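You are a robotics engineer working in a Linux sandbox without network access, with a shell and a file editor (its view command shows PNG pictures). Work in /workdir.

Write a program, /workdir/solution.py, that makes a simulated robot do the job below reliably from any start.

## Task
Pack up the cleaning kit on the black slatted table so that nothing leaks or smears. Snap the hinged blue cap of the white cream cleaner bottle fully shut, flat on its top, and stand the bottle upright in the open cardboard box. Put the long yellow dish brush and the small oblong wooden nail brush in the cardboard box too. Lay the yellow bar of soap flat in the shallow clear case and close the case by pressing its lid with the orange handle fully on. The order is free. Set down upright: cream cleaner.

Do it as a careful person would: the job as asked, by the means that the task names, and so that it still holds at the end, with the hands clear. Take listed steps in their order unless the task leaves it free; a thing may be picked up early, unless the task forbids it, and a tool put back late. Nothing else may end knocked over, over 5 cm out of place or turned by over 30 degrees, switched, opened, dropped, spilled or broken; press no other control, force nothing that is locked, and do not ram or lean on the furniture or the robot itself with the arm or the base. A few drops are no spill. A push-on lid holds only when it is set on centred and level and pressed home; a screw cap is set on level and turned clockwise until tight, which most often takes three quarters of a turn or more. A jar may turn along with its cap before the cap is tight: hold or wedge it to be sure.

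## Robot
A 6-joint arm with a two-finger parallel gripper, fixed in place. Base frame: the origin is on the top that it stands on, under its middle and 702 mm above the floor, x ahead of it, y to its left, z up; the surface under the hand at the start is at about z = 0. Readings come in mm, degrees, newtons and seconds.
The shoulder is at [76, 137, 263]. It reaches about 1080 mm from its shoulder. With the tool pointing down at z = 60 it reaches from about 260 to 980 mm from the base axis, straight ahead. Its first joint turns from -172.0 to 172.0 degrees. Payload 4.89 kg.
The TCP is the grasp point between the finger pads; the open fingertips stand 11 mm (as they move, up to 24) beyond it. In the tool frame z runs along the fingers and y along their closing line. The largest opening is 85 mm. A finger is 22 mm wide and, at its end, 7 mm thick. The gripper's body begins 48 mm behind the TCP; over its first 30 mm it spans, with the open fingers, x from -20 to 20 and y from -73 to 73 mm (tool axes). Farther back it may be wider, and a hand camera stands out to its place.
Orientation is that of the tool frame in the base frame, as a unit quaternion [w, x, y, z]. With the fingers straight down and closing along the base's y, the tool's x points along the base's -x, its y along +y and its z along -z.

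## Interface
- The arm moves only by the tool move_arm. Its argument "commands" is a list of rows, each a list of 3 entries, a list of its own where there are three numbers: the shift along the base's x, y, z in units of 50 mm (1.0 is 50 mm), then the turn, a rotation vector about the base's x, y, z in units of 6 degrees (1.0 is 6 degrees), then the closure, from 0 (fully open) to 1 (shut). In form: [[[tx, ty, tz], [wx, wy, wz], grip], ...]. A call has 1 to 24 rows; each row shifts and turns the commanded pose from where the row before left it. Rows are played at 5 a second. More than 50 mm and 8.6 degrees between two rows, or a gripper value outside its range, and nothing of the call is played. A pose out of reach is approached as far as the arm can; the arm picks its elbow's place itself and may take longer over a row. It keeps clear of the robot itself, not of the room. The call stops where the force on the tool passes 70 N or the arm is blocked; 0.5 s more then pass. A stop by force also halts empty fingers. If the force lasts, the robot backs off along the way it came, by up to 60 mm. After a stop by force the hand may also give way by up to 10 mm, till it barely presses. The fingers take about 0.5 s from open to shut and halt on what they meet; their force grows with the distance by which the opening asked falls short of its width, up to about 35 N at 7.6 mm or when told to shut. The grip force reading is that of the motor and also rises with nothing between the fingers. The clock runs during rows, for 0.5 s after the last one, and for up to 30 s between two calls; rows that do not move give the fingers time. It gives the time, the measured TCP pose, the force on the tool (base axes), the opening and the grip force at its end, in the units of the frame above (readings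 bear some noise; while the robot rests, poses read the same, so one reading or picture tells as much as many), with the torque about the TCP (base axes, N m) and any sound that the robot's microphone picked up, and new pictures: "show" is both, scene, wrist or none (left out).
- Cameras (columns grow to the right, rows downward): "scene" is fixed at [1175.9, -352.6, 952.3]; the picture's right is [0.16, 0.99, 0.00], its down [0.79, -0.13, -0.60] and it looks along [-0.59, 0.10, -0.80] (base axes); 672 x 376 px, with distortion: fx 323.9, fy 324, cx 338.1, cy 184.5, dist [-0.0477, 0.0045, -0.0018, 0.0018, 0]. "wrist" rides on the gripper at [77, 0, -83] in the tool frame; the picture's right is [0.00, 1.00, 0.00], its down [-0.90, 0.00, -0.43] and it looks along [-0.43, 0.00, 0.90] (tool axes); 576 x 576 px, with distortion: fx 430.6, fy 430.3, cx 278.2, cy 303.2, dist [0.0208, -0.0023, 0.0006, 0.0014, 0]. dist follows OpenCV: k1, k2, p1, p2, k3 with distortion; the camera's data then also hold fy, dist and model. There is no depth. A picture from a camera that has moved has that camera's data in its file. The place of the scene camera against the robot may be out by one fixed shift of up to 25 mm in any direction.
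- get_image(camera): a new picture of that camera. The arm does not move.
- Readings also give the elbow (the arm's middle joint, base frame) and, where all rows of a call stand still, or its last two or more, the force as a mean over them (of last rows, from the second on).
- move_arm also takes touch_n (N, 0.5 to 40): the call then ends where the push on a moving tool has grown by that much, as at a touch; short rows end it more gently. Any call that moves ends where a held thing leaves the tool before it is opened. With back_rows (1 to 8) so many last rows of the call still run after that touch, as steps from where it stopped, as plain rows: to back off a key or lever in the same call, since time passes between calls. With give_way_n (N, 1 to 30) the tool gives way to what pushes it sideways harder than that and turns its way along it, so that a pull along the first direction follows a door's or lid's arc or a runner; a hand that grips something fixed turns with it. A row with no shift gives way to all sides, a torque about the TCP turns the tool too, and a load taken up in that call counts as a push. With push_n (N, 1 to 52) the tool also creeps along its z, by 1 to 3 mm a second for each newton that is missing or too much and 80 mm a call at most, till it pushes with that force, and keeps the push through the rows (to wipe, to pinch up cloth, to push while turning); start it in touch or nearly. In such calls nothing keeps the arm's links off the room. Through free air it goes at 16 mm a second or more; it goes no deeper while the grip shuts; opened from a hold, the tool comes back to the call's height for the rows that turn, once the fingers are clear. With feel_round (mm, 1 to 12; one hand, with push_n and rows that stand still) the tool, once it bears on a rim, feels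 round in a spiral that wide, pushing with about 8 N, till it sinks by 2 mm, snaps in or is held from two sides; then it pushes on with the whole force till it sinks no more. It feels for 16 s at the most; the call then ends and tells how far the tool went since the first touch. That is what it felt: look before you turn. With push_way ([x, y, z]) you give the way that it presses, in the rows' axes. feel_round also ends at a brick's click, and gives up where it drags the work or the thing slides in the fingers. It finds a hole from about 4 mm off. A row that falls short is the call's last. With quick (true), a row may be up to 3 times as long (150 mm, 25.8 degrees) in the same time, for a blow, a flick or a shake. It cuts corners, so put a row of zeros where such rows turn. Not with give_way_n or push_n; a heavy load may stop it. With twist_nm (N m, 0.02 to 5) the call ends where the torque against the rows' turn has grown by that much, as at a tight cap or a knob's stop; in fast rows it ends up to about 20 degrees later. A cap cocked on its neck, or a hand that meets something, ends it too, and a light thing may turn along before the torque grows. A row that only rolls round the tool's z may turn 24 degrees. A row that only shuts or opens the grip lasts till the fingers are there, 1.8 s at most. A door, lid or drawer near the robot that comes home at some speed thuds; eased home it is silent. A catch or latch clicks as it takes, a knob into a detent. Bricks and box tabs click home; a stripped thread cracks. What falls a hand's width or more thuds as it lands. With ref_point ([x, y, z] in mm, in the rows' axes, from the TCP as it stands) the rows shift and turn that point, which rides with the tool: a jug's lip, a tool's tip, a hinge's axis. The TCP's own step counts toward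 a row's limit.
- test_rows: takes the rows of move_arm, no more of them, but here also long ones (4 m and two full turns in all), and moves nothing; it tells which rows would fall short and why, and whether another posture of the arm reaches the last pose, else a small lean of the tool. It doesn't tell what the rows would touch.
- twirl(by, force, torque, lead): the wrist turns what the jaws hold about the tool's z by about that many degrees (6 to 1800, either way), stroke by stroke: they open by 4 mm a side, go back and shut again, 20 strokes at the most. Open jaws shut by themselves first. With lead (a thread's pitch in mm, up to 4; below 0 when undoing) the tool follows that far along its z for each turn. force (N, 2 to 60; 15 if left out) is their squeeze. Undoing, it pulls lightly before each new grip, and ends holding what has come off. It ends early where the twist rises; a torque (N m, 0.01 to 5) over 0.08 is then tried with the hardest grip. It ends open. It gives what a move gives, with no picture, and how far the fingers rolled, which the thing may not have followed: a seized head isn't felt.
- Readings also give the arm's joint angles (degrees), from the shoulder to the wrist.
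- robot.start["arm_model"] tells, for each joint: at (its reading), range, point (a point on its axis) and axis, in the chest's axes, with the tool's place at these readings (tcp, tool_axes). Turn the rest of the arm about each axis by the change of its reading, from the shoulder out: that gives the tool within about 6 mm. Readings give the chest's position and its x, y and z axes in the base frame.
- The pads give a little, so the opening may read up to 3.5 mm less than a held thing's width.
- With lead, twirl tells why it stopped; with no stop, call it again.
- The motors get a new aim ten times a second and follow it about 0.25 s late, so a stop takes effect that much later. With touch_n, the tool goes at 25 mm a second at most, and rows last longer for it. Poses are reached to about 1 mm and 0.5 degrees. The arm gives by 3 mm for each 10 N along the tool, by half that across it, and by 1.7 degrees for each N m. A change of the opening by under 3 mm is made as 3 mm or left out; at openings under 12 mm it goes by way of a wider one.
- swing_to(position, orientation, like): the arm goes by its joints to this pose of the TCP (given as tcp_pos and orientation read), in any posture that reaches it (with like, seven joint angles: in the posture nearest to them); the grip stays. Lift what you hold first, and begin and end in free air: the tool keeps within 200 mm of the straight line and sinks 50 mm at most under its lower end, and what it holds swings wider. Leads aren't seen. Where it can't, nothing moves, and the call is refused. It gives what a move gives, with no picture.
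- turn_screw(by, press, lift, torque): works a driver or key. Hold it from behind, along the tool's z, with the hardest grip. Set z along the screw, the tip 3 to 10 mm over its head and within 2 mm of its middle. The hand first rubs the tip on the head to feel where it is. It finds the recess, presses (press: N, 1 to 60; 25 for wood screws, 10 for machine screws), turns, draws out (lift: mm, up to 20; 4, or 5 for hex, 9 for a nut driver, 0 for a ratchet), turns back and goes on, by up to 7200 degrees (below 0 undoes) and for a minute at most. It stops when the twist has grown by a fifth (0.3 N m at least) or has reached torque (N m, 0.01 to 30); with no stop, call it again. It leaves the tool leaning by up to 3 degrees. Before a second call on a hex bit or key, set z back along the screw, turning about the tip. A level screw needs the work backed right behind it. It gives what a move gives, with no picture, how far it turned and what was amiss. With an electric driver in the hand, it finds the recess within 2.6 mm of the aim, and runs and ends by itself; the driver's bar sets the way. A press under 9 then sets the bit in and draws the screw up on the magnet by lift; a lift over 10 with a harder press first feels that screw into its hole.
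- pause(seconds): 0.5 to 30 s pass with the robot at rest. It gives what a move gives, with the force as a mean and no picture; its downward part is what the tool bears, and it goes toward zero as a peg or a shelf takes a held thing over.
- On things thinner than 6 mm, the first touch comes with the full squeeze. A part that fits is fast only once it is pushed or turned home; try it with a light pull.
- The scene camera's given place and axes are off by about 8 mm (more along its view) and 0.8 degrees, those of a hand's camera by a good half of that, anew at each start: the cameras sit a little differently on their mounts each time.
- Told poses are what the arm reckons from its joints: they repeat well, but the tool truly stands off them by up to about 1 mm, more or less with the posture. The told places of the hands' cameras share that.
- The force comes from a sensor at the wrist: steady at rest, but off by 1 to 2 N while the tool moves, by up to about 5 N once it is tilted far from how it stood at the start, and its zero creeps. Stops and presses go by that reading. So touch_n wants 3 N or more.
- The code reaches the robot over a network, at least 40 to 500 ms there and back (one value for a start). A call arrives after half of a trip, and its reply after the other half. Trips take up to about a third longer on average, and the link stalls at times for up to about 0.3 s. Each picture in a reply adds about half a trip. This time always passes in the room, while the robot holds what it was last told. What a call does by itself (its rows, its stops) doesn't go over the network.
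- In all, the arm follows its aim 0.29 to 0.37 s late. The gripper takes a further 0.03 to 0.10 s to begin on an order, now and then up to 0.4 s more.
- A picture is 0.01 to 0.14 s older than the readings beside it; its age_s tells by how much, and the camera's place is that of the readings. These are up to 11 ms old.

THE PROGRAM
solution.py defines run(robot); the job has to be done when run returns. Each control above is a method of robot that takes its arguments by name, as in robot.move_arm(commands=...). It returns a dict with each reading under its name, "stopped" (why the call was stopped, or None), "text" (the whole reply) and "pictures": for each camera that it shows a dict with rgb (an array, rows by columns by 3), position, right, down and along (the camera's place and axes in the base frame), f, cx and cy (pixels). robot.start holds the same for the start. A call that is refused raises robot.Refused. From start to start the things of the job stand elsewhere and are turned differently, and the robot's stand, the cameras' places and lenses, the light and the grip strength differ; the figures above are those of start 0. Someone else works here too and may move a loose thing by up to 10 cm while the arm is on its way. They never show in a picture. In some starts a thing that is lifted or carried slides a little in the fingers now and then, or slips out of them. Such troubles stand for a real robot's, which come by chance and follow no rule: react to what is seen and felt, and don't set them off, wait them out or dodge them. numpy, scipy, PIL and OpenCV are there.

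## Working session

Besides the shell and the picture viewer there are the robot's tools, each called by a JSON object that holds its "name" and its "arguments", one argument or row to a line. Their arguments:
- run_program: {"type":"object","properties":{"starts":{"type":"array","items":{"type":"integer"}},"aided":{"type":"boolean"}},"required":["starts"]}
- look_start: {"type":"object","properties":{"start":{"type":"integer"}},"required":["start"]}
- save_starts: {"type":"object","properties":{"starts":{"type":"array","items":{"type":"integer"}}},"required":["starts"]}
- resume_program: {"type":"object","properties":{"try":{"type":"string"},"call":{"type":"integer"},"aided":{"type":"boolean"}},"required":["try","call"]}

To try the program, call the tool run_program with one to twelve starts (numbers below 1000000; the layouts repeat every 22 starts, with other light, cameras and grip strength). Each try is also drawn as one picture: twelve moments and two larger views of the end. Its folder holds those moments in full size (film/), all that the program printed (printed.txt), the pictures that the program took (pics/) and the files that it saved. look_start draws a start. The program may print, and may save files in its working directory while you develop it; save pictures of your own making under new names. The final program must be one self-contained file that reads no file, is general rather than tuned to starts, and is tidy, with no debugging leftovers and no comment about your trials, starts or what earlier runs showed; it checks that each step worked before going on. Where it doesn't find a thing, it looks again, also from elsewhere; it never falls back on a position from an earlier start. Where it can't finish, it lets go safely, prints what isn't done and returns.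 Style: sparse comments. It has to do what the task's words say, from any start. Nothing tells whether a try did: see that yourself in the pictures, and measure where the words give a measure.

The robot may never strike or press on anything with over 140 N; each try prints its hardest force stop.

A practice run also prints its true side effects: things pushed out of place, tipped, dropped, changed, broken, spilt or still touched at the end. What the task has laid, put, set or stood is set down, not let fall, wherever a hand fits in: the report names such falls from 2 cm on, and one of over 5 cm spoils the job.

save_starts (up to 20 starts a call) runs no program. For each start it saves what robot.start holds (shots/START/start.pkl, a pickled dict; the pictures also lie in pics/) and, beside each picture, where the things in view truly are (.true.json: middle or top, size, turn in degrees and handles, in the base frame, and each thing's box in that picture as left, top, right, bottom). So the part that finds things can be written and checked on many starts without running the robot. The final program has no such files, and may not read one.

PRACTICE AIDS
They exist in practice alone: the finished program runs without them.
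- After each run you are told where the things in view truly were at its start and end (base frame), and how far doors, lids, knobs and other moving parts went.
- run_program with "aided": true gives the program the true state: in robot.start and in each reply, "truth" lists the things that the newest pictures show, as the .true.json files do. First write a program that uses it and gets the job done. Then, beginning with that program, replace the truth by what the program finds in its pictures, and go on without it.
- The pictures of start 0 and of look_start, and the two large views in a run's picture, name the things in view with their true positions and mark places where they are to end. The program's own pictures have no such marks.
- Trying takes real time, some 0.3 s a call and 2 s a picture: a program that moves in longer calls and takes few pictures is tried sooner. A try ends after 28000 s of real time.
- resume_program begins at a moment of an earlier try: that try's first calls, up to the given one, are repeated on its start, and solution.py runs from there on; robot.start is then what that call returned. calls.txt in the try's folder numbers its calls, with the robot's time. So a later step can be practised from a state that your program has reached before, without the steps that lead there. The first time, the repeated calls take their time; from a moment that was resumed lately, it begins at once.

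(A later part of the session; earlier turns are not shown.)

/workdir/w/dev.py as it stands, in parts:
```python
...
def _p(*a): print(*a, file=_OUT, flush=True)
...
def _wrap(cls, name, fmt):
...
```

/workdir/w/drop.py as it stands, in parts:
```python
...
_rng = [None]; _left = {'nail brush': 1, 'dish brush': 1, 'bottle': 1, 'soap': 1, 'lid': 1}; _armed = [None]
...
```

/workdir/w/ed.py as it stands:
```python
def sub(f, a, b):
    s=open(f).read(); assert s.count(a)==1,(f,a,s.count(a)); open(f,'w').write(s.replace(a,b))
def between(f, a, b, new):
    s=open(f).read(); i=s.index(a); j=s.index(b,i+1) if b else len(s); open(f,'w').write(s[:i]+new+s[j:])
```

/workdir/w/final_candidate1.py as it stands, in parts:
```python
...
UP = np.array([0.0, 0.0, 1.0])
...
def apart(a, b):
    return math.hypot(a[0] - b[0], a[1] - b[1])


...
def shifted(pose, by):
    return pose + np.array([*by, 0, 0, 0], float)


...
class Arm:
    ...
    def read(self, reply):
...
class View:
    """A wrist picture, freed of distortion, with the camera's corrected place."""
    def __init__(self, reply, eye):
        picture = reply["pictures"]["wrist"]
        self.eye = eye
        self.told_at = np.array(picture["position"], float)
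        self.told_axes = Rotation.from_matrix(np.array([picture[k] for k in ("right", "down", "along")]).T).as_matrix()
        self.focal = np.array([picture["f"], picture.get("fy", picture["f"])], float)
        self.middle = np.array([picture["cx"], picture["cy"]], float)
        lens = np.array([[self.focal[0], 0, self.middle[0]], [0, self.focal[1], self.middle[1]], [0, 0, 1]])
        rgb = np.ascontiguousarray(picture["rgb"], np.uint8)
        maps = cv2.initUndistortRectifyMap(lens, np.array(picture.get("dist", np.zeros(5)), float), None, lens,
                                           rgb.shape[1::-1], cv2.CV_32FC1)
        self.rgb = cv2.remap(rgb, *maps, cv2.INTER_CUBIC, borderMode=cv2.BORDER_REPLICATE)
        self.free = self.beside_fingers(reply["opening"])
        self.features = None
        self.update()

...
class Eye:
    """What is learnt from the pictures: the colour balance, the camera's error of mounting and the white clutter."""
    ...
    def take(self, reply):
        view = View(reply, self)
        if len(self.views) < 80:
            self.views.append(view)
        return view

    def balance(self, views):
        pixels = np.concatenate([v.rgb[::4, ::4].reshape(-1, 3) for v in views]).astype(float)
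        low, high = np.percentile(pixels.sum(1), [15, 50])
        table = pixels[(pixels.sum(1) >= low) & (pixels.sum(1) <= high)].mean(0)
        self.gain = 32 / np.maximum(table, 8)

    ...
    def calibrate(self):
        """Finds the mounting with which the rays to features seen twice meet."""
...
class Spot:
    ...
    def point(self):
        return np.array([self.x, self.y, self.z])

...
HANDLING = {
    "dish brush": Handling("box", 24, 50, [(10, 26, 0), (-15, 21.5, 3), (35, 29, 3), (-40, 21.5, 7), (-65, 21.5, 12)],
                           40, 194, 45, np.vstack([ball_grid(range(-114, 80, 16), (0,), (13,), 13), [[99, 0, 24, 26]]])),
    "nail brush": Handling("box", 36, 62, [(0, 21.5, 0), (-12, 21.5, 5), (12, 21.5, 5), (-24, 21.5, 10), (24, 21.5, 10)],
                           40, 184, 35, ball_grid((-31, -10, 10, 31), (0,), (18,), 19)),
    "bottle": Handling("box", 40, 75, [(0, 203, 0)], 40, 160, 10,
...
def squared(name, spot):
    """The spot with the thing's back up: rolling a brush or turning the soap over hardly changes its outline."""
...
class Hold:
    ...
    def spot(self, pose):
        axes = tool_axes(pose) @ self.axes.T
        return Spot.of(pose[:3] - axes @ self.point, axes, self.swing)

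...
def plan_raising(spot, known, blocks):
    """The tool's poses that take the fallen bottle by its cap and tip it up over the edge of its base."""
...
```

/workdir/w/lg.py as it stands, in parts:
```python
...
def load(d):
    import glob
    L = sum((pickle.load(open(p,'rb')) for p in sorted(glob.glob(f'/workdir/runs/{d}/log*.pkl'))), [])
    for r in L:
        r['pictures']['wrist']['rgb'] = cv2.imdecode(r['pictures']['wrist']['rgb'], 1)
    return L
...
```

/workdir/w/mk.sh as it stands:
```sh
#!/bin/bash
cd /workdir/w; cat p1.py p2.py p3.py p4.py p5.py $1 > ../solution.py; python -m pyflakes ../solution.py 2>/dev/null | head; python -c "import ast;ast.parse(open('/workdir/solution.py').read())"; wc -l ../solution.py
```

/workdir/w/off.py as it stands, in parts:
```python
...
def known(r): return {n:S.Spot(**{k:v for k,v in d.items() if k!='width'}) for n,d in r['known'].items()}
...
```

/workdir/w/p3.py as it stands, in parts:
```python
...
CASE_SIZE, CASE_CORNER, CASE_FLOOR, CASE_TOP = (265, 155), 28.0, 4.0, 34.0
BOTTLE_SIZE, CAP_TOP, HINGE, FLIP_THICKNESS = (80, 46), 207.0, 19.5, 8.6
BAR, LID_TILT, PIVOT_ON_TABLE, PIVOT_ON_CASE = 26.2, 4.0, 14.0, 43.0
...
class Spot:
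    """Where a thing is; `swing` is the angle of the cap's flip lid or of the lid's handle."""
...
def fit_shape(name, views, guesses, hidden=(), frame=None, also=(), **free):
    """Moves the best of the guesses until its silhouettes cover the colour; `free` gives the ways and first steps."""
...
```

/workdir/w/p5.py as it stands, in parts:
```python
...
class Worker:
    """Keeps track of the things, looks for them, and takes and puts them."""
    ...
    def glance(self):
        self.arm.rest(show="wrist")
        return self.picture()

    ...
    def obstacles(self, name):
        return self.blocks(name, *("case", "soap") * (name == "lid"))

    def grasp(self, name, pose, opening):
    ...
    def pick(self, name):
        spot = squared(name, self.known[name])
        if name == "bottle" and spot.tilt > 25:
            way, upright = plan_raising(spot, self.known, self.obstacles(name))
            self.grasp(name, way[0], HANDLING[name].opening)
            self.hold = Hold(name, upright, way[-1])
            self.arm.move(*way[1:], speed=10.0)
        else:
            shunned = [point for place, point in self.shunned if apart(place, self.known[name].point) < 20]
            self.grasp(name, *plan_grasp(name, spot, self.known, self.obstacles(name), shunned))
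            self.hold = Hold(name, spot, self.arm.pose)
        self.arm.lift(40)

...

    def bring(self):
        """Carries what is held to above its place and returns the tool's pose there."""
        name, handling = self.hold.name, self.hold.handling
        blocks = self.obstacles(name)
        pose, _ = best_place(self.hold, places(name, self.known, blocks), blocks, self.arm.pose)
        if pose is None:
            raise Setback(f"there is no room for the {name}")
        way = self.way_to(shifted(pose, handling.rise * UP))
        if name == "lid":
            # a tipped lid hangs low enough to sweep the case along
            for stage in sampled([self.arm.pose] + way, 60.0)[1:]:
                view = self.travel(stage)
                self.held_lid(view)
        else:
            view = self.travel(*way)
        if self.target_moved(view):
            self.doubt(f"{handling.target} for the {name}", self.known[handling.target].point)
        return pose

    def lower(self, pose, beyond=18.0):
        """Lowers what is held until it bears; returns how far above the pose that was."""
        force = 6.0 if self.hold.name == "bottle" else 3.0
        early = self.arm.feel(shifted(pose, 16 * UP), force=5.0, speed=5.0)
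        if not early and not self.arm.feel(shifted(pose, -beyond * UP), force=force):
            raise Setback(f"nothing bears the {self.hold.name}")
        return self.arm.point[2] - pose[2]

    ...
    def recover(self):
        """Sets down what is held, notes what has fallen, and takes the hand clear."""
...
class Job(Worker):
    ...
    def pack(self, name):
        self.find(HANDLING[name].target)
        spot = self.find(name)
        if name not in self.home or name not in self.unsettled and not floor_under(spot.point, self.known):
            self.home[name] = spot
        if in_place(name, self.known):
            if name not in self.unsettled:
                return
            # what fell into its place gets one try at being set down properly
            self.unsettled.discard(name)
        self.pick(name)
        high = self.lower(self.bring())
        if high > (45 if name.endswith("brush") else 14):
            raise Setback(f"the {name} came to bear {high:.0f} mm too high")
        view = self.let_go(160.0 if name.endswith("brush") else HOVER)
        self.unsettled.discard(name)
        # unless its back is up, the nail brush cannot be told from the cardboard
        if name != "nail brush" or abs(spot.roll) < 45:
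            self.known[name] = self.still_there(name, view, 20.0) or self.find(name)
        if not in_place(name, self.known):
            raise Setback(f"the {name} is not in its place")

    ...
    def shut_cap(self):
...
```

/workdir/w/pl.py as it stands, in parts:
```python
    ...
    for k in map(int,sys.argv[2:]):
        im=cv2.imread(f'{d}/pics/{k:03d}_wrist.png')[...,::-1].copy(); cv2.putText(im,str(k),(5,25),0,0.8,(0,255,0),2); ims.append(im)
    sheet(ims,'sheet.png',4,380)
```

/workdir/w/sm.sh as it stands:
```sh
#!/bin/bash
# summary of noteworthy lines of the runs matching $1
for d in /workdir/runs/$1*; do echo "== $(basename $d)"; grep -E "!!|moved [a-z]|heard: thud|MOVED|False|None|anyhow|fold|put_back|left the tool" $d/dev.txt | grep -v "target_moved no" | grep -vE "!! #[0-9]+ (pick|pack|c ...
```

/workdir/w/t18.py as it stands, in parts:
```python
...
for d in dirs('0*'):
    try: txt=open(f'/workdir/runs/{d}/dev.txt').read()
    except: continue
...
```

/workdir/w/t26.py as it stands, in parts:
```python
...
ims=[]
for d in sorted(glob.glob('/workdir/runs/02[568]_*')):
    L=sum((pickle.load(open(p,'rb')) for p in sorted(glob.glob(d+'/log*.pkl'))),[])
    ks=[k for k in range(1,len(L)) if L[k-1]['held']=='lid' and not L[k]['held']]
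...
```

View /workdir/w/sheet.png

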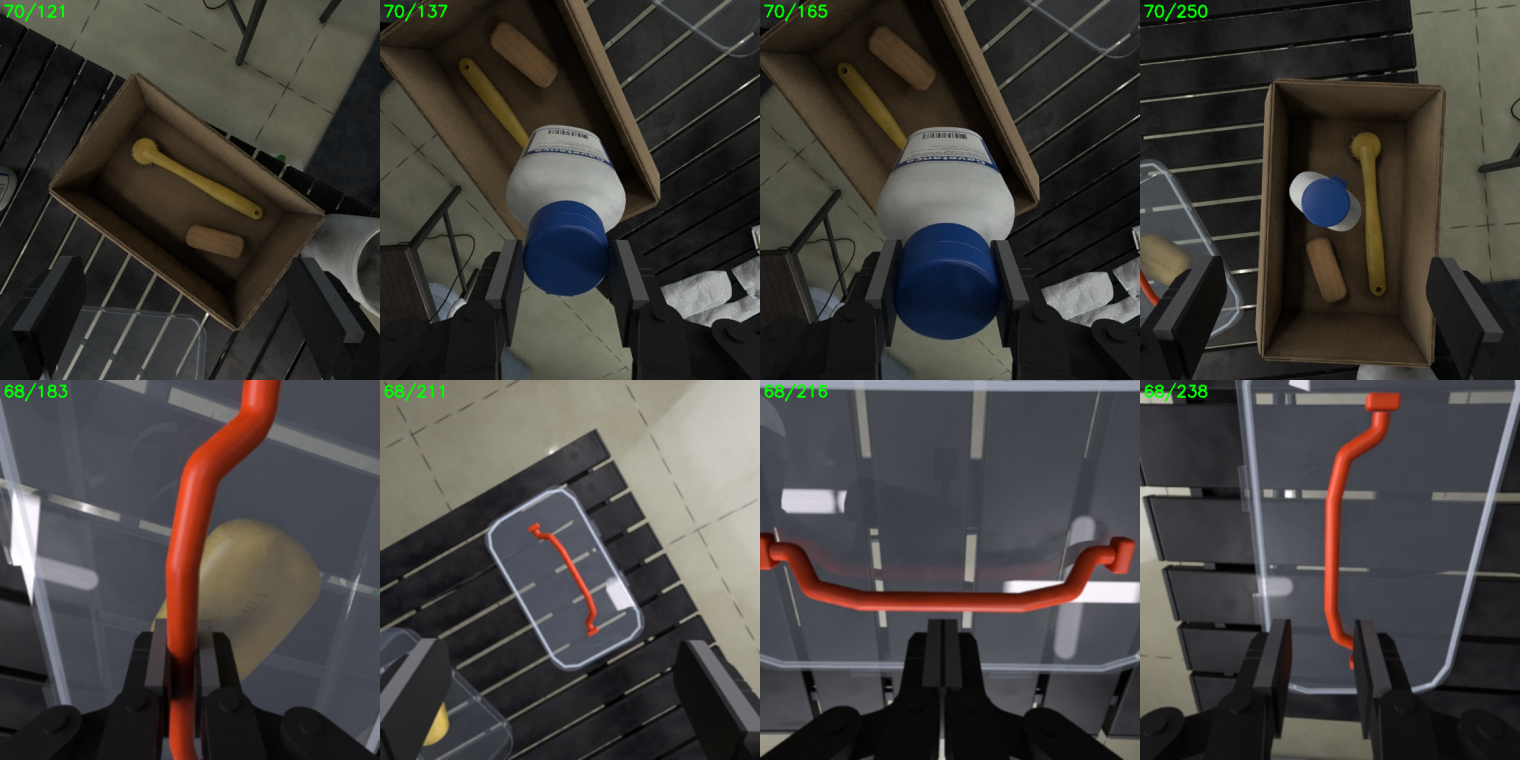

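```bash
cd /workdir/w && python - <<'E'
from ed import sub
sub('p3.py','''BOTTLE_SIZE, CAP_TOP, HINGE, FLIP_THICKNESS = (80, 46), 207.0, 19.5, 8.6''','''CAP_TOP, HINGE, FLIP_THICKNESS = 207.0, 19.5, 8.6''')
sub('p5.py','''        spot = squared(name, self.known[name])
        if name == "bottle" and spot.tilt > 25:
            way, upright = plan_raising(spot, self.known, self.obstacles(name))
            self.grasp(name, way[0], HANDLING[name].opening)
''','''        spot, handling = squared(name, self.known[name]), HANDLING[name]
        shunned = [point for place, point in self.shunned if apart(place, self.known[name].point) < 20]
        if name == "bottle" and spot.tilt > 25:
            way, upright = plan_raising(spot, self.known, self.obstacles(name))
            self.grasp(name, way[0], handling.width + 14 if len(shunned) % 2 else handling.opening)
''')
sub('p5.py','''        else:
            shunned = [point for place, point in self.shunned if apart(place, self.known[name].point) < 20]
''','''        else:
''')
sub('p5.py','''    def bring(self):''','''    def bottle_slide(self, view):
        """How far the held bottle is seen to have slid down between the fingers."""
        held = self.known["bottle"]
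        seen = fit_shape("bottle", [view], [replace(held, z=held.z - down) for down in range(0, 33, 3)], z=2)
        return held.z - seen.z if seen.score > 0.6 else 0.0

    def bring(self):''')
sub('p5.py','''        high = self.lower(self.bring())
''','''        high = self.lower(self.bring())
        if name == "bottle" and high > 14:
            high -= self.bottle_slide(self.glance())
''')
E
cat > t27.py <<'E'
for f in ('p1','p2','p3','p4','p5'): exec(open(f+'.py').read())
import pickle,glob,sys,os,json,re
np.set_printoptions(precision=1,suppress=True,linewidth=200)
out=[]
for d in sorted(glob.glob('/workdir/runs/02[568]_*')):
    L=sum((pickle.load(open(p,'rb')) for p in sorted(glob.glob(d+'/log*.pkl'))),[])
    lows=[(int(m.group(1)),float(m.group(2))) for m in re.finditer(r'#(\d+) t\d+ lower (-?[\d.]+)',open(d+'/dev.txt').read())]
    for r in L:
        if r['held']!='bottle': continue
        r['pictures']['wrist']['rgb']=cv2.imdecode(r['pictures']['wrist']['rgb'],1)
        w=Worker.__new__(Worker); w.eye=Eye(); w.eye.mount=r['mount']; w.eye.gain=r['gain']
        w.known={n:Spot(**s) for n,s in r['known'].items()}
        out.append('%s %.1f/%s'%(d[-2:],w.bottle_slide(View(r,w.eye)),[h for c,h in lows if 0<c-r['call']<8][:1]))
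print(' | '.join(out))
d='/workdir/runs/029_start70/pics/'
def rep(k,op):
    j=json.load(open(d+f'{k:03d}_wrist.json')); j['rgb']=cv2.imread(d+f'{k:03d}_wrist.png')[...,::-1]
    return dict(pictures=dict(wrist=j),opening=op)
w=Worker.__new__(Worker); w.eye=Eye(); V=[w.eye.take(rep(k,85)) for k in (1,3,4,6,7,9,10,12,13)]; w.eye.calibrate(); w.eye.balance(V)
for k,z in ((137,166),(165,166)):
    w.known={'bottle':Spot(785,-84,-174,z)}
    print(k,w.bottle_slide(View(rep(k,38),w.eye)))
E
python t27.py
```

```text
42 -2.9/[-0.5] | 43 3.3/[0.1] | 45 2.2/[0.2] | 46 1.2/[0.3] | 47 2.2/[-0.1] | 48 1.5/[0.1] | 49 1.8/[0.2] | 50 3.8/[0.1] | 51 3.4/[0.4] | 52 0.7/[0.1] | 54 2.3/[0.2] | 28 1.8/[0.1] | 30 1.4/[-0.2] | 53 1.7/[0.0] | 55 2.2/[0.4] | 56 0.6/[0.0] | 57 0.7/[0.1] | 58 0.8/[0.2] | 59 0.6/[0.3] | 60 -0.1/[-0.2] | 61 0.9/[0.2] | 62 1.8/[1.8] | 44 3.2/[-0.3] | 63 0.8/[0.1] | 64 2.5/[0.3] | 65 2.1/[-0.1] | 74 0.5/[-0.1] | 75 1.1/[0.3] | 81 1.7/[0.1] | 84 2.8/[1.2]
137 25.375
165 2.625
```

```bash
cd /workdir/w && ./mk.sh dev.py
```

```text
1764 ../solution.py
```

{"name": "run_program", "arguments": {
  "starts": [70,77,80,82,83,85,86,87,88,89,90,91]
}}

```text
start 70: the program ran to its end; ended at 436 s after 179 calls; force stops 0; side effects: none; picture: runs/030_start70/film.png
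truly, at the start (base frame, mm): cream cleaner flip lid middle [543.0, 9.0, 224.0], turned to 110.0 degrees (shut 0.0, open 150.0); cream cleaner middle [520.0, 30.0, 103.0], turned -132.0 degrees; carton top [824.0, -85.0, 6.0], turned -54.0 degrees; dish brush middle [267.0, -404.0, 20.0], turned 139.0 degrees; dispatch carton middle [823.0, -89.0, 65.0], turned -54.0 degrees; nail brush middle [437.0, -143.0, 17.0], turned -66.0 degrees; bar of soap middle [331.0, -264.0, 15.0], turned 44.0 degrees; clear case top [649.0, -305.0, 4.0], turned 158.0 degrees; clear case middle [649.0, -305.0, 17.0], turned 158.0 degrees
truly, at the end (base frame, mm): cream cleaner flip lid middle [773.0, -76.0, 216.0], turned to -0.0 degrees (shut 0.0, open 150.0); cream cleaner middle [773.0, -76.0, 109.0], turned 149.0 degrees; carton top [824.0, -85.0, 6.0], turned -54.0 degrees; dish brush middle [838.0, -60.0, 26.0], turned 134.0 degrees; dispatch carton middle [823.0, -88.0, 65.0], turned -54.0 degrees; nail brush middle [851.0, -162.0, 23.0], turned -32.0 degrees; bar of soap middle [649.0, -305.0, 19.0], turned 8.0 degrees; clear case top [648.0, -305.0, 4.0], turned 158.0 degrees; clear case middle [648.0, -305.0, 17.0], turned 158.0 degrees; clear case lid middle [648.0, -307.0, 35.0], turned -22.0 degrees; case handle middle [642.0, -322.0, 43.0], turned to 0.3 degrees (shut 0.0, open 180.0); utensil crock middle [1047.0, -240.0, 80.0], turned -45.0 degrees
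truly, parts that move: cream cleaner flip lid turns from 0 (shut) to 150 (open) degrees: 110 at the start, 0 to 110 on the way, -0 at the end; case handle turns from 0 (shut) to 180 (open) degrees: -0 at the start, -0 to 0.7 on the way, 0.3 at the end
The cleaning kit is packed.

start 77: the program ran to its end; ended at 430 s after 190 calls; force stops 0; side effects: none; picture: runs/030_start77/film.png
truly, at the start (base frame, mm): cream cleaner flip lid middle [653.0, -70.0, 224.0], turned to 110.0 degrees (shut 0.0, open 150.0); cream cleaner middle [682.0, -61.0, 103.0], turned 106.0 degrees; carton top [972.0, -136.0, 6.0], turned -38.0 degrees; dish brush middle [465.0, -486.0, 20.0], turned 84.0 degrees; dispatch carton middle [972.0, -140.0, 65.0], turned -38.0 degrees; nail brush middle [412.0, -296.0, 17.0], turned 136.0 degrees; bar of soap middle [574.0, -218.0, 15.0], turned -176.0 degrees; clear case top [808.0, -340.0, 4.0], turned -32.0 degrees; clear case middle [808.0, -340.0, 17.0], turned -32.0 degrees
truly, at the end (base frame, mm): cream cleaner flip lid middle [877.0, -125.0, 216.0], turned to -0.0 degrees (shut 0.0, open 150.0); cream cleaner middle [877.0, -125.0, 109.0], turned 142.0 degrees; carton top [972.0, -136.0, 6.0], turned -38.0 degrees; dish brush middle [986.0, -100.0, 26.0], turned 144.0 degrees; dispatch carton middle [972.0, -139.0, 65.0], turned -38.0 degrees; nail brush middle [997.0, -196.0, 23.0], turned -173.0 degrees; bar of soap middle [808.0, -341.0, 19.0], turned 178.0 degrees; clear case top [809.0, -341.0, 4.0], turned -32.0 degrees; clear case middle [809.0, -341.0, 17.0], turned -32.0 degrees; clear case lid middle [808.0, -342.0, 35.0], turned -32.0 degrees; case handle middle [799.0, -356.0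, 42.0], turned to -0.0 degrees (shut 0.0, open 180.0)
truly, parts that move: cream cleaner flip lid turns from 0 (shut) to 150 (open) degrees: 110 at the start, -0 to 110 on the way, -0 at the end; case handle turns from 0 (shut) to 180 (open) degrees: -0 at the start, -0 to 0.4 on the way, -0 at the end
The cleaning kit is packed.

start 80: the program ran to its end; ended at 529 s after 208 calls; force stops 0; side effects: none; picture: runs/030_start80/film.png
truly, at the start (base frame, mm): cream cleaner flip lid middle [572.0, -114.0, 224.0], turned to 110.0 degrees (shut 0.0, open 150.0); cream cleaner middle [549.0, -95.0, 103.0], turned -130.0 degrees; carton top [955.0, -136.0, 6.0], turned 42.0 degrees; dish brush middle [297.0, -318.0, 20.0], turned 125.0 degrees; dispatch carton middle [959.0, -137.0, 65.0], turned 42.0 degrees; nail brush middle [483.0, -473.0, 17.0], turned 169.0 degrees; bar of soap middle [492.0, -250.0, 15.0], turned 120.0 degrees; clear case top [813.0, -400.0, 4.0], turned 132.0 degrees; clear case middle [813.0, -400.0, 17.0], turned 132.0 degrees
truly, at the end (base frame, mm): cream cleaner flip lid middle [868.0, -149.0, 216.0], turned to -0.0 degrees (shut 0.0, open 150.0); cream cleaner middle [869.0, -149.0, 109.0], turned -132.0 degrees; carton top [955.0, -136.0, 6.0], turned 42.0 degrees; dish brush middle [971.0, -175.0, 26.0], turned -147.0 degrees; dispatch carton middle [959.0, -137.0, 65.0], turned 42.0 degrees; nail brush middle [995.0, -64.0, 23.0], turned -94.0 degrees; bar of soap middle [811.0, -401.0, 19.0], turned 102.0 degrees; clear case top [812.0, -402.0, 4.0], turned 132.0 degrees; clear case middle [812.0, -402.0, 17.0], turned 132.0 degrees; clear case lid middle [811.0, -403.0, 35.0], turned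 -48.0 degrees; case handle middle [799.0, -414.0, 43.0], turned to 0.4 degrees (shut 0.0, open 180.0)
truly, parts that move: cream cleaner flip lid turns from 0 (shut) to 150 (open) degrees: 110 at the start, -0 to 110 on the way, -0 at the end; case handle turns from 0 (shut) to 180 (open) degrees: -0 at the start, -0 to 0.5 on the way, 0.4 at the end
Setback in packing the dish brush: the dish brush is not where it was
The cleaning kit is packed.

start 82: the program ran to its end; ended at 442 s after 201 calls; force stops 0; side effects: none; picture: runs/030_start82/film.png
truly, at the start (base frame, mm): cream cleaner flip lid middle [510.0, -103.0, 224.0], turned to 110.0 degrees (shut 0.0, open 150.0); cream cleaner middle [520.0, -132.0, 103.0], turned 18.0 degrees; carton top [772.0, 29.0, 6.0], turned 129.0 degrees; dish brush middle [408.0, -416.0, 20.0], turned -62.0 degrees; dispatch carton middle [773.0, 32.0, 65.0], turned 129.0 degrees; nail brush middle [292.0, -496.0, 17.0], turned -144.0 degrees; bar of soap middle [403.0, -247.0, 15.0], turned -45.0 degrees; clear case top [671.0, -297.0, 4.0], turned -56.0 degrees; clear case middle [671.0, -297.0, 17.0], turned -56.0 degrees
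truly, at the end (base frame, mm): cream cleaner flip lid middle [719.0, 31.0, 216.0], turned to -0.0 degrees (shut 0.0, open 150.0); cream cleaner middle [719.0, 31.0, 109.0], turned -53.0 degrees; carton top [772.0, 29.0, 6.0], turned 129.0 degrees; dish brush middle [785.0, 52.0, 26.0], turned -38.0 degrees; dispatch carton middle [773.0, 32.0, 65.0], turned 129.0 degrees; nail brush middle [797.0, -42.0, 23.0], turned 152.0 degrees; bar of soap middle [671.0, -296.0, 19.0], turned -27.0 degrees; clear case top [671.0, -298.0, 4.0], turned -56.0 degrees; clear case middle [671.0, -298.0, 17.0], turned -56.0 degrees; clear case lid middle [670.0, -299.0, 35.0], turned -57.0 degrees; shoe brush sleeve middle [533.0, 213.0, 12.0]; case handle middle [656.0, -308.0, 43.0], turned to 0.5 degrees (shut 0.0, open 180.0)
truly, parts that move: cream cleaner flip lid turns from 0 (shut) to 150 (open) degrees: 110 at the start, 0 to 110 on the way, -0 at the end; case handle turns from 0 (shut) to 180 (open) degrees: -0 at the start, -0 to 0.8 on the way, 0.5 at the end
Setback in laying the soap in the case: the soap is not where it was
The cleaning kit is packed.

start 83: the program ran to its end; ended at 468 s after 207 calls; force stops 0; side effects: none; picture: runs/030_start83/film.png
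truly, at the start (base frame, mm): cream cleaner flip lid middle [713.0, 114.0, 224.0], turned to 110.0 degrees (shut 0.0, open 150.0); cream cleaner middle [688.0, 132.0, 103.0], turned -126.0 degrees; carton top [839.0, -40.0, 6.0], turned -54.0 degrees; dish brush middle [291.0, -267.0, 20.0], turned 17.0 degrees; dispatch carton middle [838.0, -43.0, 65.0], turned -54.0 degrees; nail brush middle [436.0, -370.0, 17.0], turned 164.0 degrees; bar of soap middle [547.0, -185.0, 15.0], turned 111.0 degrees; clear case top [742.0, -318.0, 4.0], turned -45.0 degrees; clear case middle [742.0, -318.0, 17.0], turned -45.0 degrees
truly, at the end (base frame, mm): cream cleaner flip lid middle [784.0, -35.0, 216.0], turned to -0.0 degrees (shut 0.0, open 150.0); cream cleaner middle [784.0, -36.0, 109.0], turned 127.0 degrees; carton top [839.0, -40.0, 6.0], turned -54.0 degrees; dish brush middle [852.0, -18.0, 26.0], turned -41.0 degrees; dispatch carton middle [838.0, -43.0, 65.0], turned -54.0 degrees; nail brush middle [866.0, -117.0, 23.0], turned 148.0 degrees; bar of soap middle [741.0, -318.0, 19.0], turned 104.0 degrees; clear case top [742.0, -319.0, 4.0], turned -45.0 degrees; clear case middle [742.0, -319.0, 17.0], turned -45.0 degrees; clear case lid middle [741.0, -321.0, 35.0], turned -45.0 degrees; case handle middle [730.0, -332.0, 43.0], turned to 0.5 degrees (shut 0.0, open 180.0)
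truly, parts that move: cream cleaner flip lid turns from 0 (shut) to 150 (open) degrees: 110 at the start, -0 to 110 on the way, -0 at the end; case handle turns from 0 (shut) to 180 (open) degrees: -0 at the start, -0 to 0.5 on the way, 0.5 at the end
Setback in laying the soap in the case: the soap is not where it was
The cleaning kit is packed.

start 85: the program ran to its end; ended at 504 s after 200 calls; force stops 0; side effects: none; picture: runs/030_start85/film.png
truly, at the start (base frame, mm): cream cleaner flip lid middle [692.0, -4.0, 224.0], turned to 110.0 degrees (shut 0.0, open 150.0); cream cleaner middle [680.0, -32.0, 103.0], turned -22.0 degrees; dish brush middle [321.0, -294.0, 20.0], turned 124.0 degrees; dispatch carton middle [947.0, -159.0, 65.0], turned -45.0 degrees; nail brush middle [709.0, -258.0, 17.0], turned -30.0 degrees; bar of soap middle [506.0, -323.0, 15.0], turned 106.0 degrees; clear case top [853.0, -428.0, 4.0], turned 118.0 degrees; clear case middle [853.0, -428.0, 17.0], turned 118.0 degrees
truly, at the end (base frame, mm): cream cleaner flip lid middle [869.0, -111.0, 216.0], turned to -0.0 degrees (shut 0.0, open 150.0); cream cleaner middle [869.0, -110.0, 109.0], turned -24.0 degrees; carton top [953.0, -146.0, 6.0], turned -47.0 degrees; dish brush middle [979.0, -120.0, 26.0], turned 129.0 degrees; dispatch carton middle [952.0, -149.0, 65.0], turned -47.0 degrees; nail brush middle [998.0, -241.0, 23.0], turned -77.0 degrees; bar of soap middle [852.0, -429.0, 19.0], turned 88.0 degrees; clear case top [854.0, -430.0, 4.0], turned 118.0 degrees; clear case middle [854.0, -430.0, 17.0], turned 118.0 degrees; clear case lid middle [852.0, -431.0, 35.0], turned -62.0 degrees; case handle middle [838.0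, -438.0, 42.0], turned to 0.2 degrees (shut 0.0, open 180.0)
truly, parts that move: cream cleaner flip lid turns from 0 (shut) to 150 (open) degrees: 110 at the start, -0 to 110 on the way, -0 at the end; case handle turns from 0 (shut) to 180 (open) degrees: -0 at the start, -0 to 0.4 on the way, 0.2 at the end
Setback in packing the nail brush: the nail brush is not where it was
The cleaning kit is packed.

start 86: the program ran to its end; ended at 516 s after 198 calls; force stops 0; side effects: none; picture: runs/030_start86/film.png
truly, at the start (base frame, mm): cream cleaner flip lid middle [449.0, -73.0, 224.0], turned to 110.0 degrees (shut 0.0, open 150.0); cream cleaner middle [425.0, -93.0, 103.0], turned -51.0 degrees; carton top [767.0, 8.0, 6.0], turned 151.0 degrees; dish brush middle [279.0, -339.0, 20.0], turned -24.0 degrees; dispatch carton middle [766.0, 12.0, 65.0], turned 151.0 degrees; nail brush middle [472.0, -382.0, 17.0], turned 144.0 degrees; bar of soap middle [368.0, -212.0, 15.0], turned -45.0 degrees; clear case top [620.0, -295.0, 4.0], turned -49.0 degrees; clear case middle [620.0, -295.0, 17.0], turned -49.0 degrees; laundry brush middle [363.0, 167.0, 36.0], turned 50.0 degrees
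truly, at the end (base frame, mm): cream cleaner flip lid middle [702.0, -8.0, 216.0], turned to -0.0 degrees (shut 0.0, open 150.0); cream cleaner middle [702.0, -8.0, 109.0], turned -32.0 degrees; carton top [767.0, 9.0, 6.0], turned 151.0 degrees; dish brush middle [768.0, 35.0, 26.0], turned -17.0 degrees; dispatch carton middle [766.0, 12.0, 65.0], turned 151.0 degrees; nail brush middle [824.0, -49.0, 23.0], turned 173.0 degrees; bar of soap middle [619.0, -296.0, 19.0], turned 11.0 degrees; clear case top [620.0, -295.0, 4.0], turned -49.0 degrees; clear case middle [620.0, -295.0, 17.0], turned -49.0 degrees; clear case lid middle [618.0, -297.0, 35.0], turned -48.0 degrees; case handle middle [607.0, -307.0, 42.0], turned to 0.2 degrees (shut 0.0, open 180.0)
truly, parts that move: cream cleaner flip lid turns from 0 (shut) to 150 (open) degrees: 110 at the start, -0 to 110 on the way, -0 at the end; case handle turns from 0 (shut) to 180 (open) degrees: -0 at the start, -0 to 0.6 on the way, 0.2 at the end
Setback in laying the soap in the case: the soap is not where it was
The cleaning kit is packed.

start 87: the program ran to its end; ended at 470 s after 187 calls; force stops 0; side effects: none; picture: runs/030_start87/film.png
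truly, at the start (base frame, mm): cream cleaner flip lid middle [576.0, -10.0, 224.0], turned to 110.0 degrees (shut 0.0, open 150.0); cream cleaner middle [586.0, 19.0, 103.0], turned 161.0 degrees; carton top [821.0, -100.0, 6.0], turned -40.0 degrees; dish brush middle [220.0, -357.0, 20.0], turned 142.0 degrees; dispatch carton middle [821.0, -103.0, 65.0], turned -40.0 degrees; nail brush middle [455.0, -209.0, 17.0], turned -35.0 degrees; bar of soap middle [351.0, -293.0, 15.0], turned 106.0 degrees; clear case top [706.0, -380.0, 4.0], turned 133.0 degrees; clear case middle [706.0, -380.0, 17.0], turned 133.0 degrees
truly, at the end (base frame, mm): cream cleaner flip lid middle [778.0, -94.0, 216.0], turned to -0.0 degrees (shut 0.0, open 150.0); cream cleaner middle [778.0, -95.0, 109.0], turned 176.0 degrees; dish brush middle [836.0, -63.0, 26.0], turned 141.0 degrees; dispatch carton middle [821.0, -103.0, 65.0], turned -40.0 degrees; nail brush middle [867.0, -168.0, 23.0], turned -18.0 degrees; bar of soap middle [705.0, -381.0, 19.0], turned 102.0 degrees; clear case top [706.0, -381.0, 4.0], turned 133.0 degrees; clear case middle [706.0, -381.0, 17.0], turned 133.0 degrees; clear case lid middle [704.0, -382.0, 35.0], turned -47.0 degrees; case handle middle [693.0, -393.0, 43.0], turned to 0.5 degrees (shut 0.0, open 180.0); utensil crock middle [1082.0, -276.0, 80.0], turned -45.0 degrees
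truly, parts that move: cream cleaner flip lid turns from 0 (shut) to 150 (open) degrees: 110 at the start, 0 to 110 on the way, -0 at the end; case handle turns from 0 (shut) to 180 (open) degrees: -0 at the start, -0 to 0.7 on the way, 0.5 at the end
The cleaning kit is packed.

start 88: the program ran to its end; ended at 426 s after 181 calls; force stops 0; side effects: none; picture: runs/030_start88/film.png
truly, at the start (base frame, mm): cream cleaner flip lid middle [532.0, 24.0, 224.0], turned to 110.0 degrees (shut 0.0, open 150.0); cream cleaner middle [549.0, 49.0, 103.0], turned 145.0 degrees; carton top [820.0, -50.0, 6.0], turned 125.0 degrees; dish brush middle [188.0, -303.0, 20.0], turned 16.0 degrees; dispatch carton middle [821.0, -47.0, 65.0], turned 125.0 degrees; nail brush middle [522.0, -141.0, 17.0], turned -102.0 degrees; bar of soap middle [438.0, -217.0, 15.0], turned 94.0 degrees; clear case top [652.0, -345.0, 4.0], turned 140.0 degrees; clear case middle [652.0, -345.0, 17.0], turned 140.0 degrees
truly, at the end (base frame, mm): cream cleaner flip lid middle [765.0, -45.0, 216.0], turned to -0.0 degrees (shut 0.0, open 150.0); cream cleaner middle [764.0, -45.0, 109.0], turned 129.0 degrees; carton top [820.0, -50.0, 6.0], turned 125.0 degrees; dish brush middle [835.0, -26.0, 26.0], turned -43.0 degrees; dispatch carton middle [821.0, -47.0, 65.0], turned 125.0 degrees; nail brush middle [845.0, -128.0, 23.0], turned -32.0 degrees; bar of soap middle [651.0, -345.0, 19.0], turned 110.0 degrees; clear case top [652.0, -347.0, 4.0], turned 139.0 degrees; clear case middle [652.0, -347.0, 17.0], turned 139.0 degrees; utensil crock middle [1047.0, -240.0, 80.0], turned -45.0 degrees; clear case lid middle [651.0, -348.0, 35.0],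 turned -40.0 degrees; case handle middle [641.0, -360.0, 43.0], turned to 0.4 degrees (shut 0.0, open 180.0)
truly, parts that move: cream cleaner flip lid turns from 0 (shut) to 150 (open) degrees: 110 at the start, -0 to 110 on the way, -0 at the end; case handle turns from 0 (shut) to 180 (open) degrees: -0 at the start, -0 to 0.6 on the way, 0.4 at the end
The cleaning kit is packed.

start 89: the program ran to its end; ended at 433 s after 185 calls; force stops 0; side effects: none; picture: runs/030_start89/film.png
truly, at the start (base frame, mm): cream cleaner flip lid middle [498.0, -34.0, 224.0], turned to 110.0 degrees (shut 0.0, open 150.0); cream cleaner middle [522.0, -54.0, 103.0], turned 50.0 degrees; carton top [821.0, -11.0, 6.0], turned -50.0 degrees; dish brush middle [257.0, -232.0, 20.0], turned -45.0 degrees; dispatch carton middle [820.0, -14.0, 65.0], turned -50.0 degrees; nail brush middle [534.0, -180.0, 17.0], turned 48.0 degrees; bar of soap middle [366.0, -223.0, 15.0], turned -66.0 degrees; clear case top [709.0, -274.0, 4.0], turned -52.0 degrees; clear case middle [709.0, -274.0, 17.0], turned -52.0 degrees
truly, at the end (base frame, mm): cream cleaner flip lid middle [769.0, -23.0, 216.0], turned to -0.0 degrees (shut 0.0, open 150.0); cream cleaner middle [770.0, -23.0, 109.0], turned -52.0 degrees; carton top [821.0, -11.0, 6.0], turned -50.0 degrees; dish brush middle [831.0, 14.0, 26.0], turned -37.0 degrees; dispatch carton middle [820.0, -14.0, 65.0], turned -50.0 degrees; nail brush middle [846.0, -94.0, 23.0], turned -95.0 degrees; bar of soap middle [709.0, -275.0, 19.0], turned -82.0 degrees; clear case top [709.0, -275.0, 4.0], turned -52.0 degrees; clear case middle [709.0, -275.0, 17.0], turned -52.0 degrees; clear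 case lid middle [707.0, -277.0, 35.0], turned -52.0 degrees; case handle middle [695.0, -287.0, 43.0], turned to 0.3 degrees (shut 0.0, open 180.0); utensil crock middle [1082.0, -205.0, 80.0], turned -45.0 degrees
truly, parts that move: cream cleaner flip lid turns from 0 (shut) to 150 (open) degrees: 110 at the start, 0 to 110 on the way, -0 at the end; case handle turns from 0 (shut) to 180 (open) degrees: -0 at the start, -0 to 0.5 on the way, 0.3 at the end
The cleaning kit is packed.

start 90: the program ran to its end; ended at 510 s after 204 calls; force stops 0; side effects: none; picture: runs/030_start90/film.png
truly, at the start (base frame, mm): cream cleaner flip lid middle [494.0, 4.0, 224.0], turned to 110.0 degrees (shut 0.0, open 150.0); cream cleaner middle [473.0, 26.0, 103.0], turned -138.0 degrees; carton top [782.0, -41.0, 6.0], turned 133.0 degrees; dish brush middle [189.0, -276.0, 20.0], turned -82.0 degrees; dispatch carton middle [783.0, -38.0, 65.0], turned 133.0 degrees; nail brush middle [378.0, -526.0, 17.0], turned 47.0 degrees; bar of soap middle [477.0, -266.0, 15.0], turned 131.0 degrees; clear case top [714.0, -324.0, 4.0], turned -29.0 degrees; clear case middle [714.0, -324.0, 17.0], turned -29.0 degrees; shoe brush sleeve middle [498.0, 248.0, 12.0]
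truly, at the end (base frame, mm): cream cleaner flip lid middle [732.0, -57.0, 216.0], turned to -0.0 degrees (shut 0.0, open 150.0); cream cleaner middle [732.0, -57.0, 109.0], turned 130.0 degrees; carton top [782.0, -41.0, 6.0], turned 134.0 degrees; dish brush middle [787.0, -13.0, 26.0], turned -35.0 degrees; dispatch carton middle [783.0, -38.0, 65.0], turned 134.0 degrees; nail brush middle [821.0, -115.0, 23.0], turned -24.0 degrees; bar of soap middle [713.0, -325.0, 19.0], turned 121.0 degrees; clear case top [714.0, -325.0, 4.0], turned -29.0 degrees; clear case middle [714.0, -325.0, 17.0], turned -29.0 degrees; clear case lid middle [713.0, -327.0, 35.0], turned -29.0 degrees; case handle middle [706.0, -341.0, 42.0], turned to 0.2 degrees (shut 0.0, open 180.0); utensil crock middle [1047.0, -240.0, 80.0], turned -45.0 degrees
truly, parts that move: cream cleaner flip lid turns from 0 (shut) to 150 (open) degrees: 110 at the start, 0 to 110 on the way, -0 at the end; case handle turns from 0 (shut) to 180 (open) degrees: -0 at the start, -0 to 0.5 on the way, 0.2 at the end
Setback in packing the nail brush: the nail brush is not where it was
The cleaning kit is packed.

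start 91: the program ran to its end; ended at 469 s after 201 calls; force stops 0; side effects: none; picture: runs/030_start91/film.png
truly, at the start (base frame, mm): cream cleaner flip lid middle [480.0, -19.0, 224.0], turned to 110.0 degrees (shut 0.0, open 150.0); cream cleaner middle [501.0, 3.0, 103.0], turned 136.0 degrees; carton top [808.0, -11.0, 6.0], turned 137.0 degrees; dish brush middle [267.0, -276.0, 19.0], turned 153.0 degrees; dispatch carton middle [808.0, -8.0, 65.0], turned 137.0 degrees; nail brush middle [569.0, -139.0, 17.0], turned -176.0 degrees; bar of soap middle [349.0, -184.0, 15.0], turned -72.0 degrees; clear case top [740.0, -329.0, 4.0], turned 167.0 degrees; clear case middle [740.0, -329.0, 17.0], turned 167.0 degrees; laundry brush middle [399.0, 202.0, 36.0], turned 50.0 degrees; shoe brush sleeve middle [534.0, 284.0, 12.0]; laundry brush sleeve middle [397.0, 200.0, 16.0]
truly, at the end (base frame, mm): cream cleaner flip lid middle [749.0, -21.0, 216.0], turned to -0.0 degrees (shut 0.0, open 150.0); cream cleaner middle [748.0, -21.0, 109.0], turned 128.0 degrees; carton top [808.0, -11.0, 6.0], turned 137.0 degrees; dish brush middle [818.0, 17.0, 26.0], turned 145.0 degrees; dispatch carton middle [808.0, -8.0, 65.0], turned 137.0 degrees; nail brush middle [850.0, -81.0, 23.0], turned 159.0 degrees; bar of soap middle [740.0, -330.0, 19.0], turned -43.0 degrees; clear case top [740.0, -330.0, 4.0], turned 167.0 degrees; clear case middle [740.0, -330.0, 17.0], turned 167.0 degrees; clear case lid middle [740.0, -332.0, 35.0], turned -13.0 degrees; case handle middle [736.0, -347.0, 43.0], turned to 0.4 degrees (shut 0.0, open 180.0)
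truly, parts that move: cream cleaner flip lid turns from 0 (shut) to 150 (open) degrees: 110 at the start, -0 to 110 on the way, -0 at the end; case handle turns from 0 (shut) to 180 (open) degrees: -0 at the start, -0 to 0.6 on the way, 0.4 at the end
Setback in laying the soap in the case: the soap is not where it was
The cleaning kit is packed.
```

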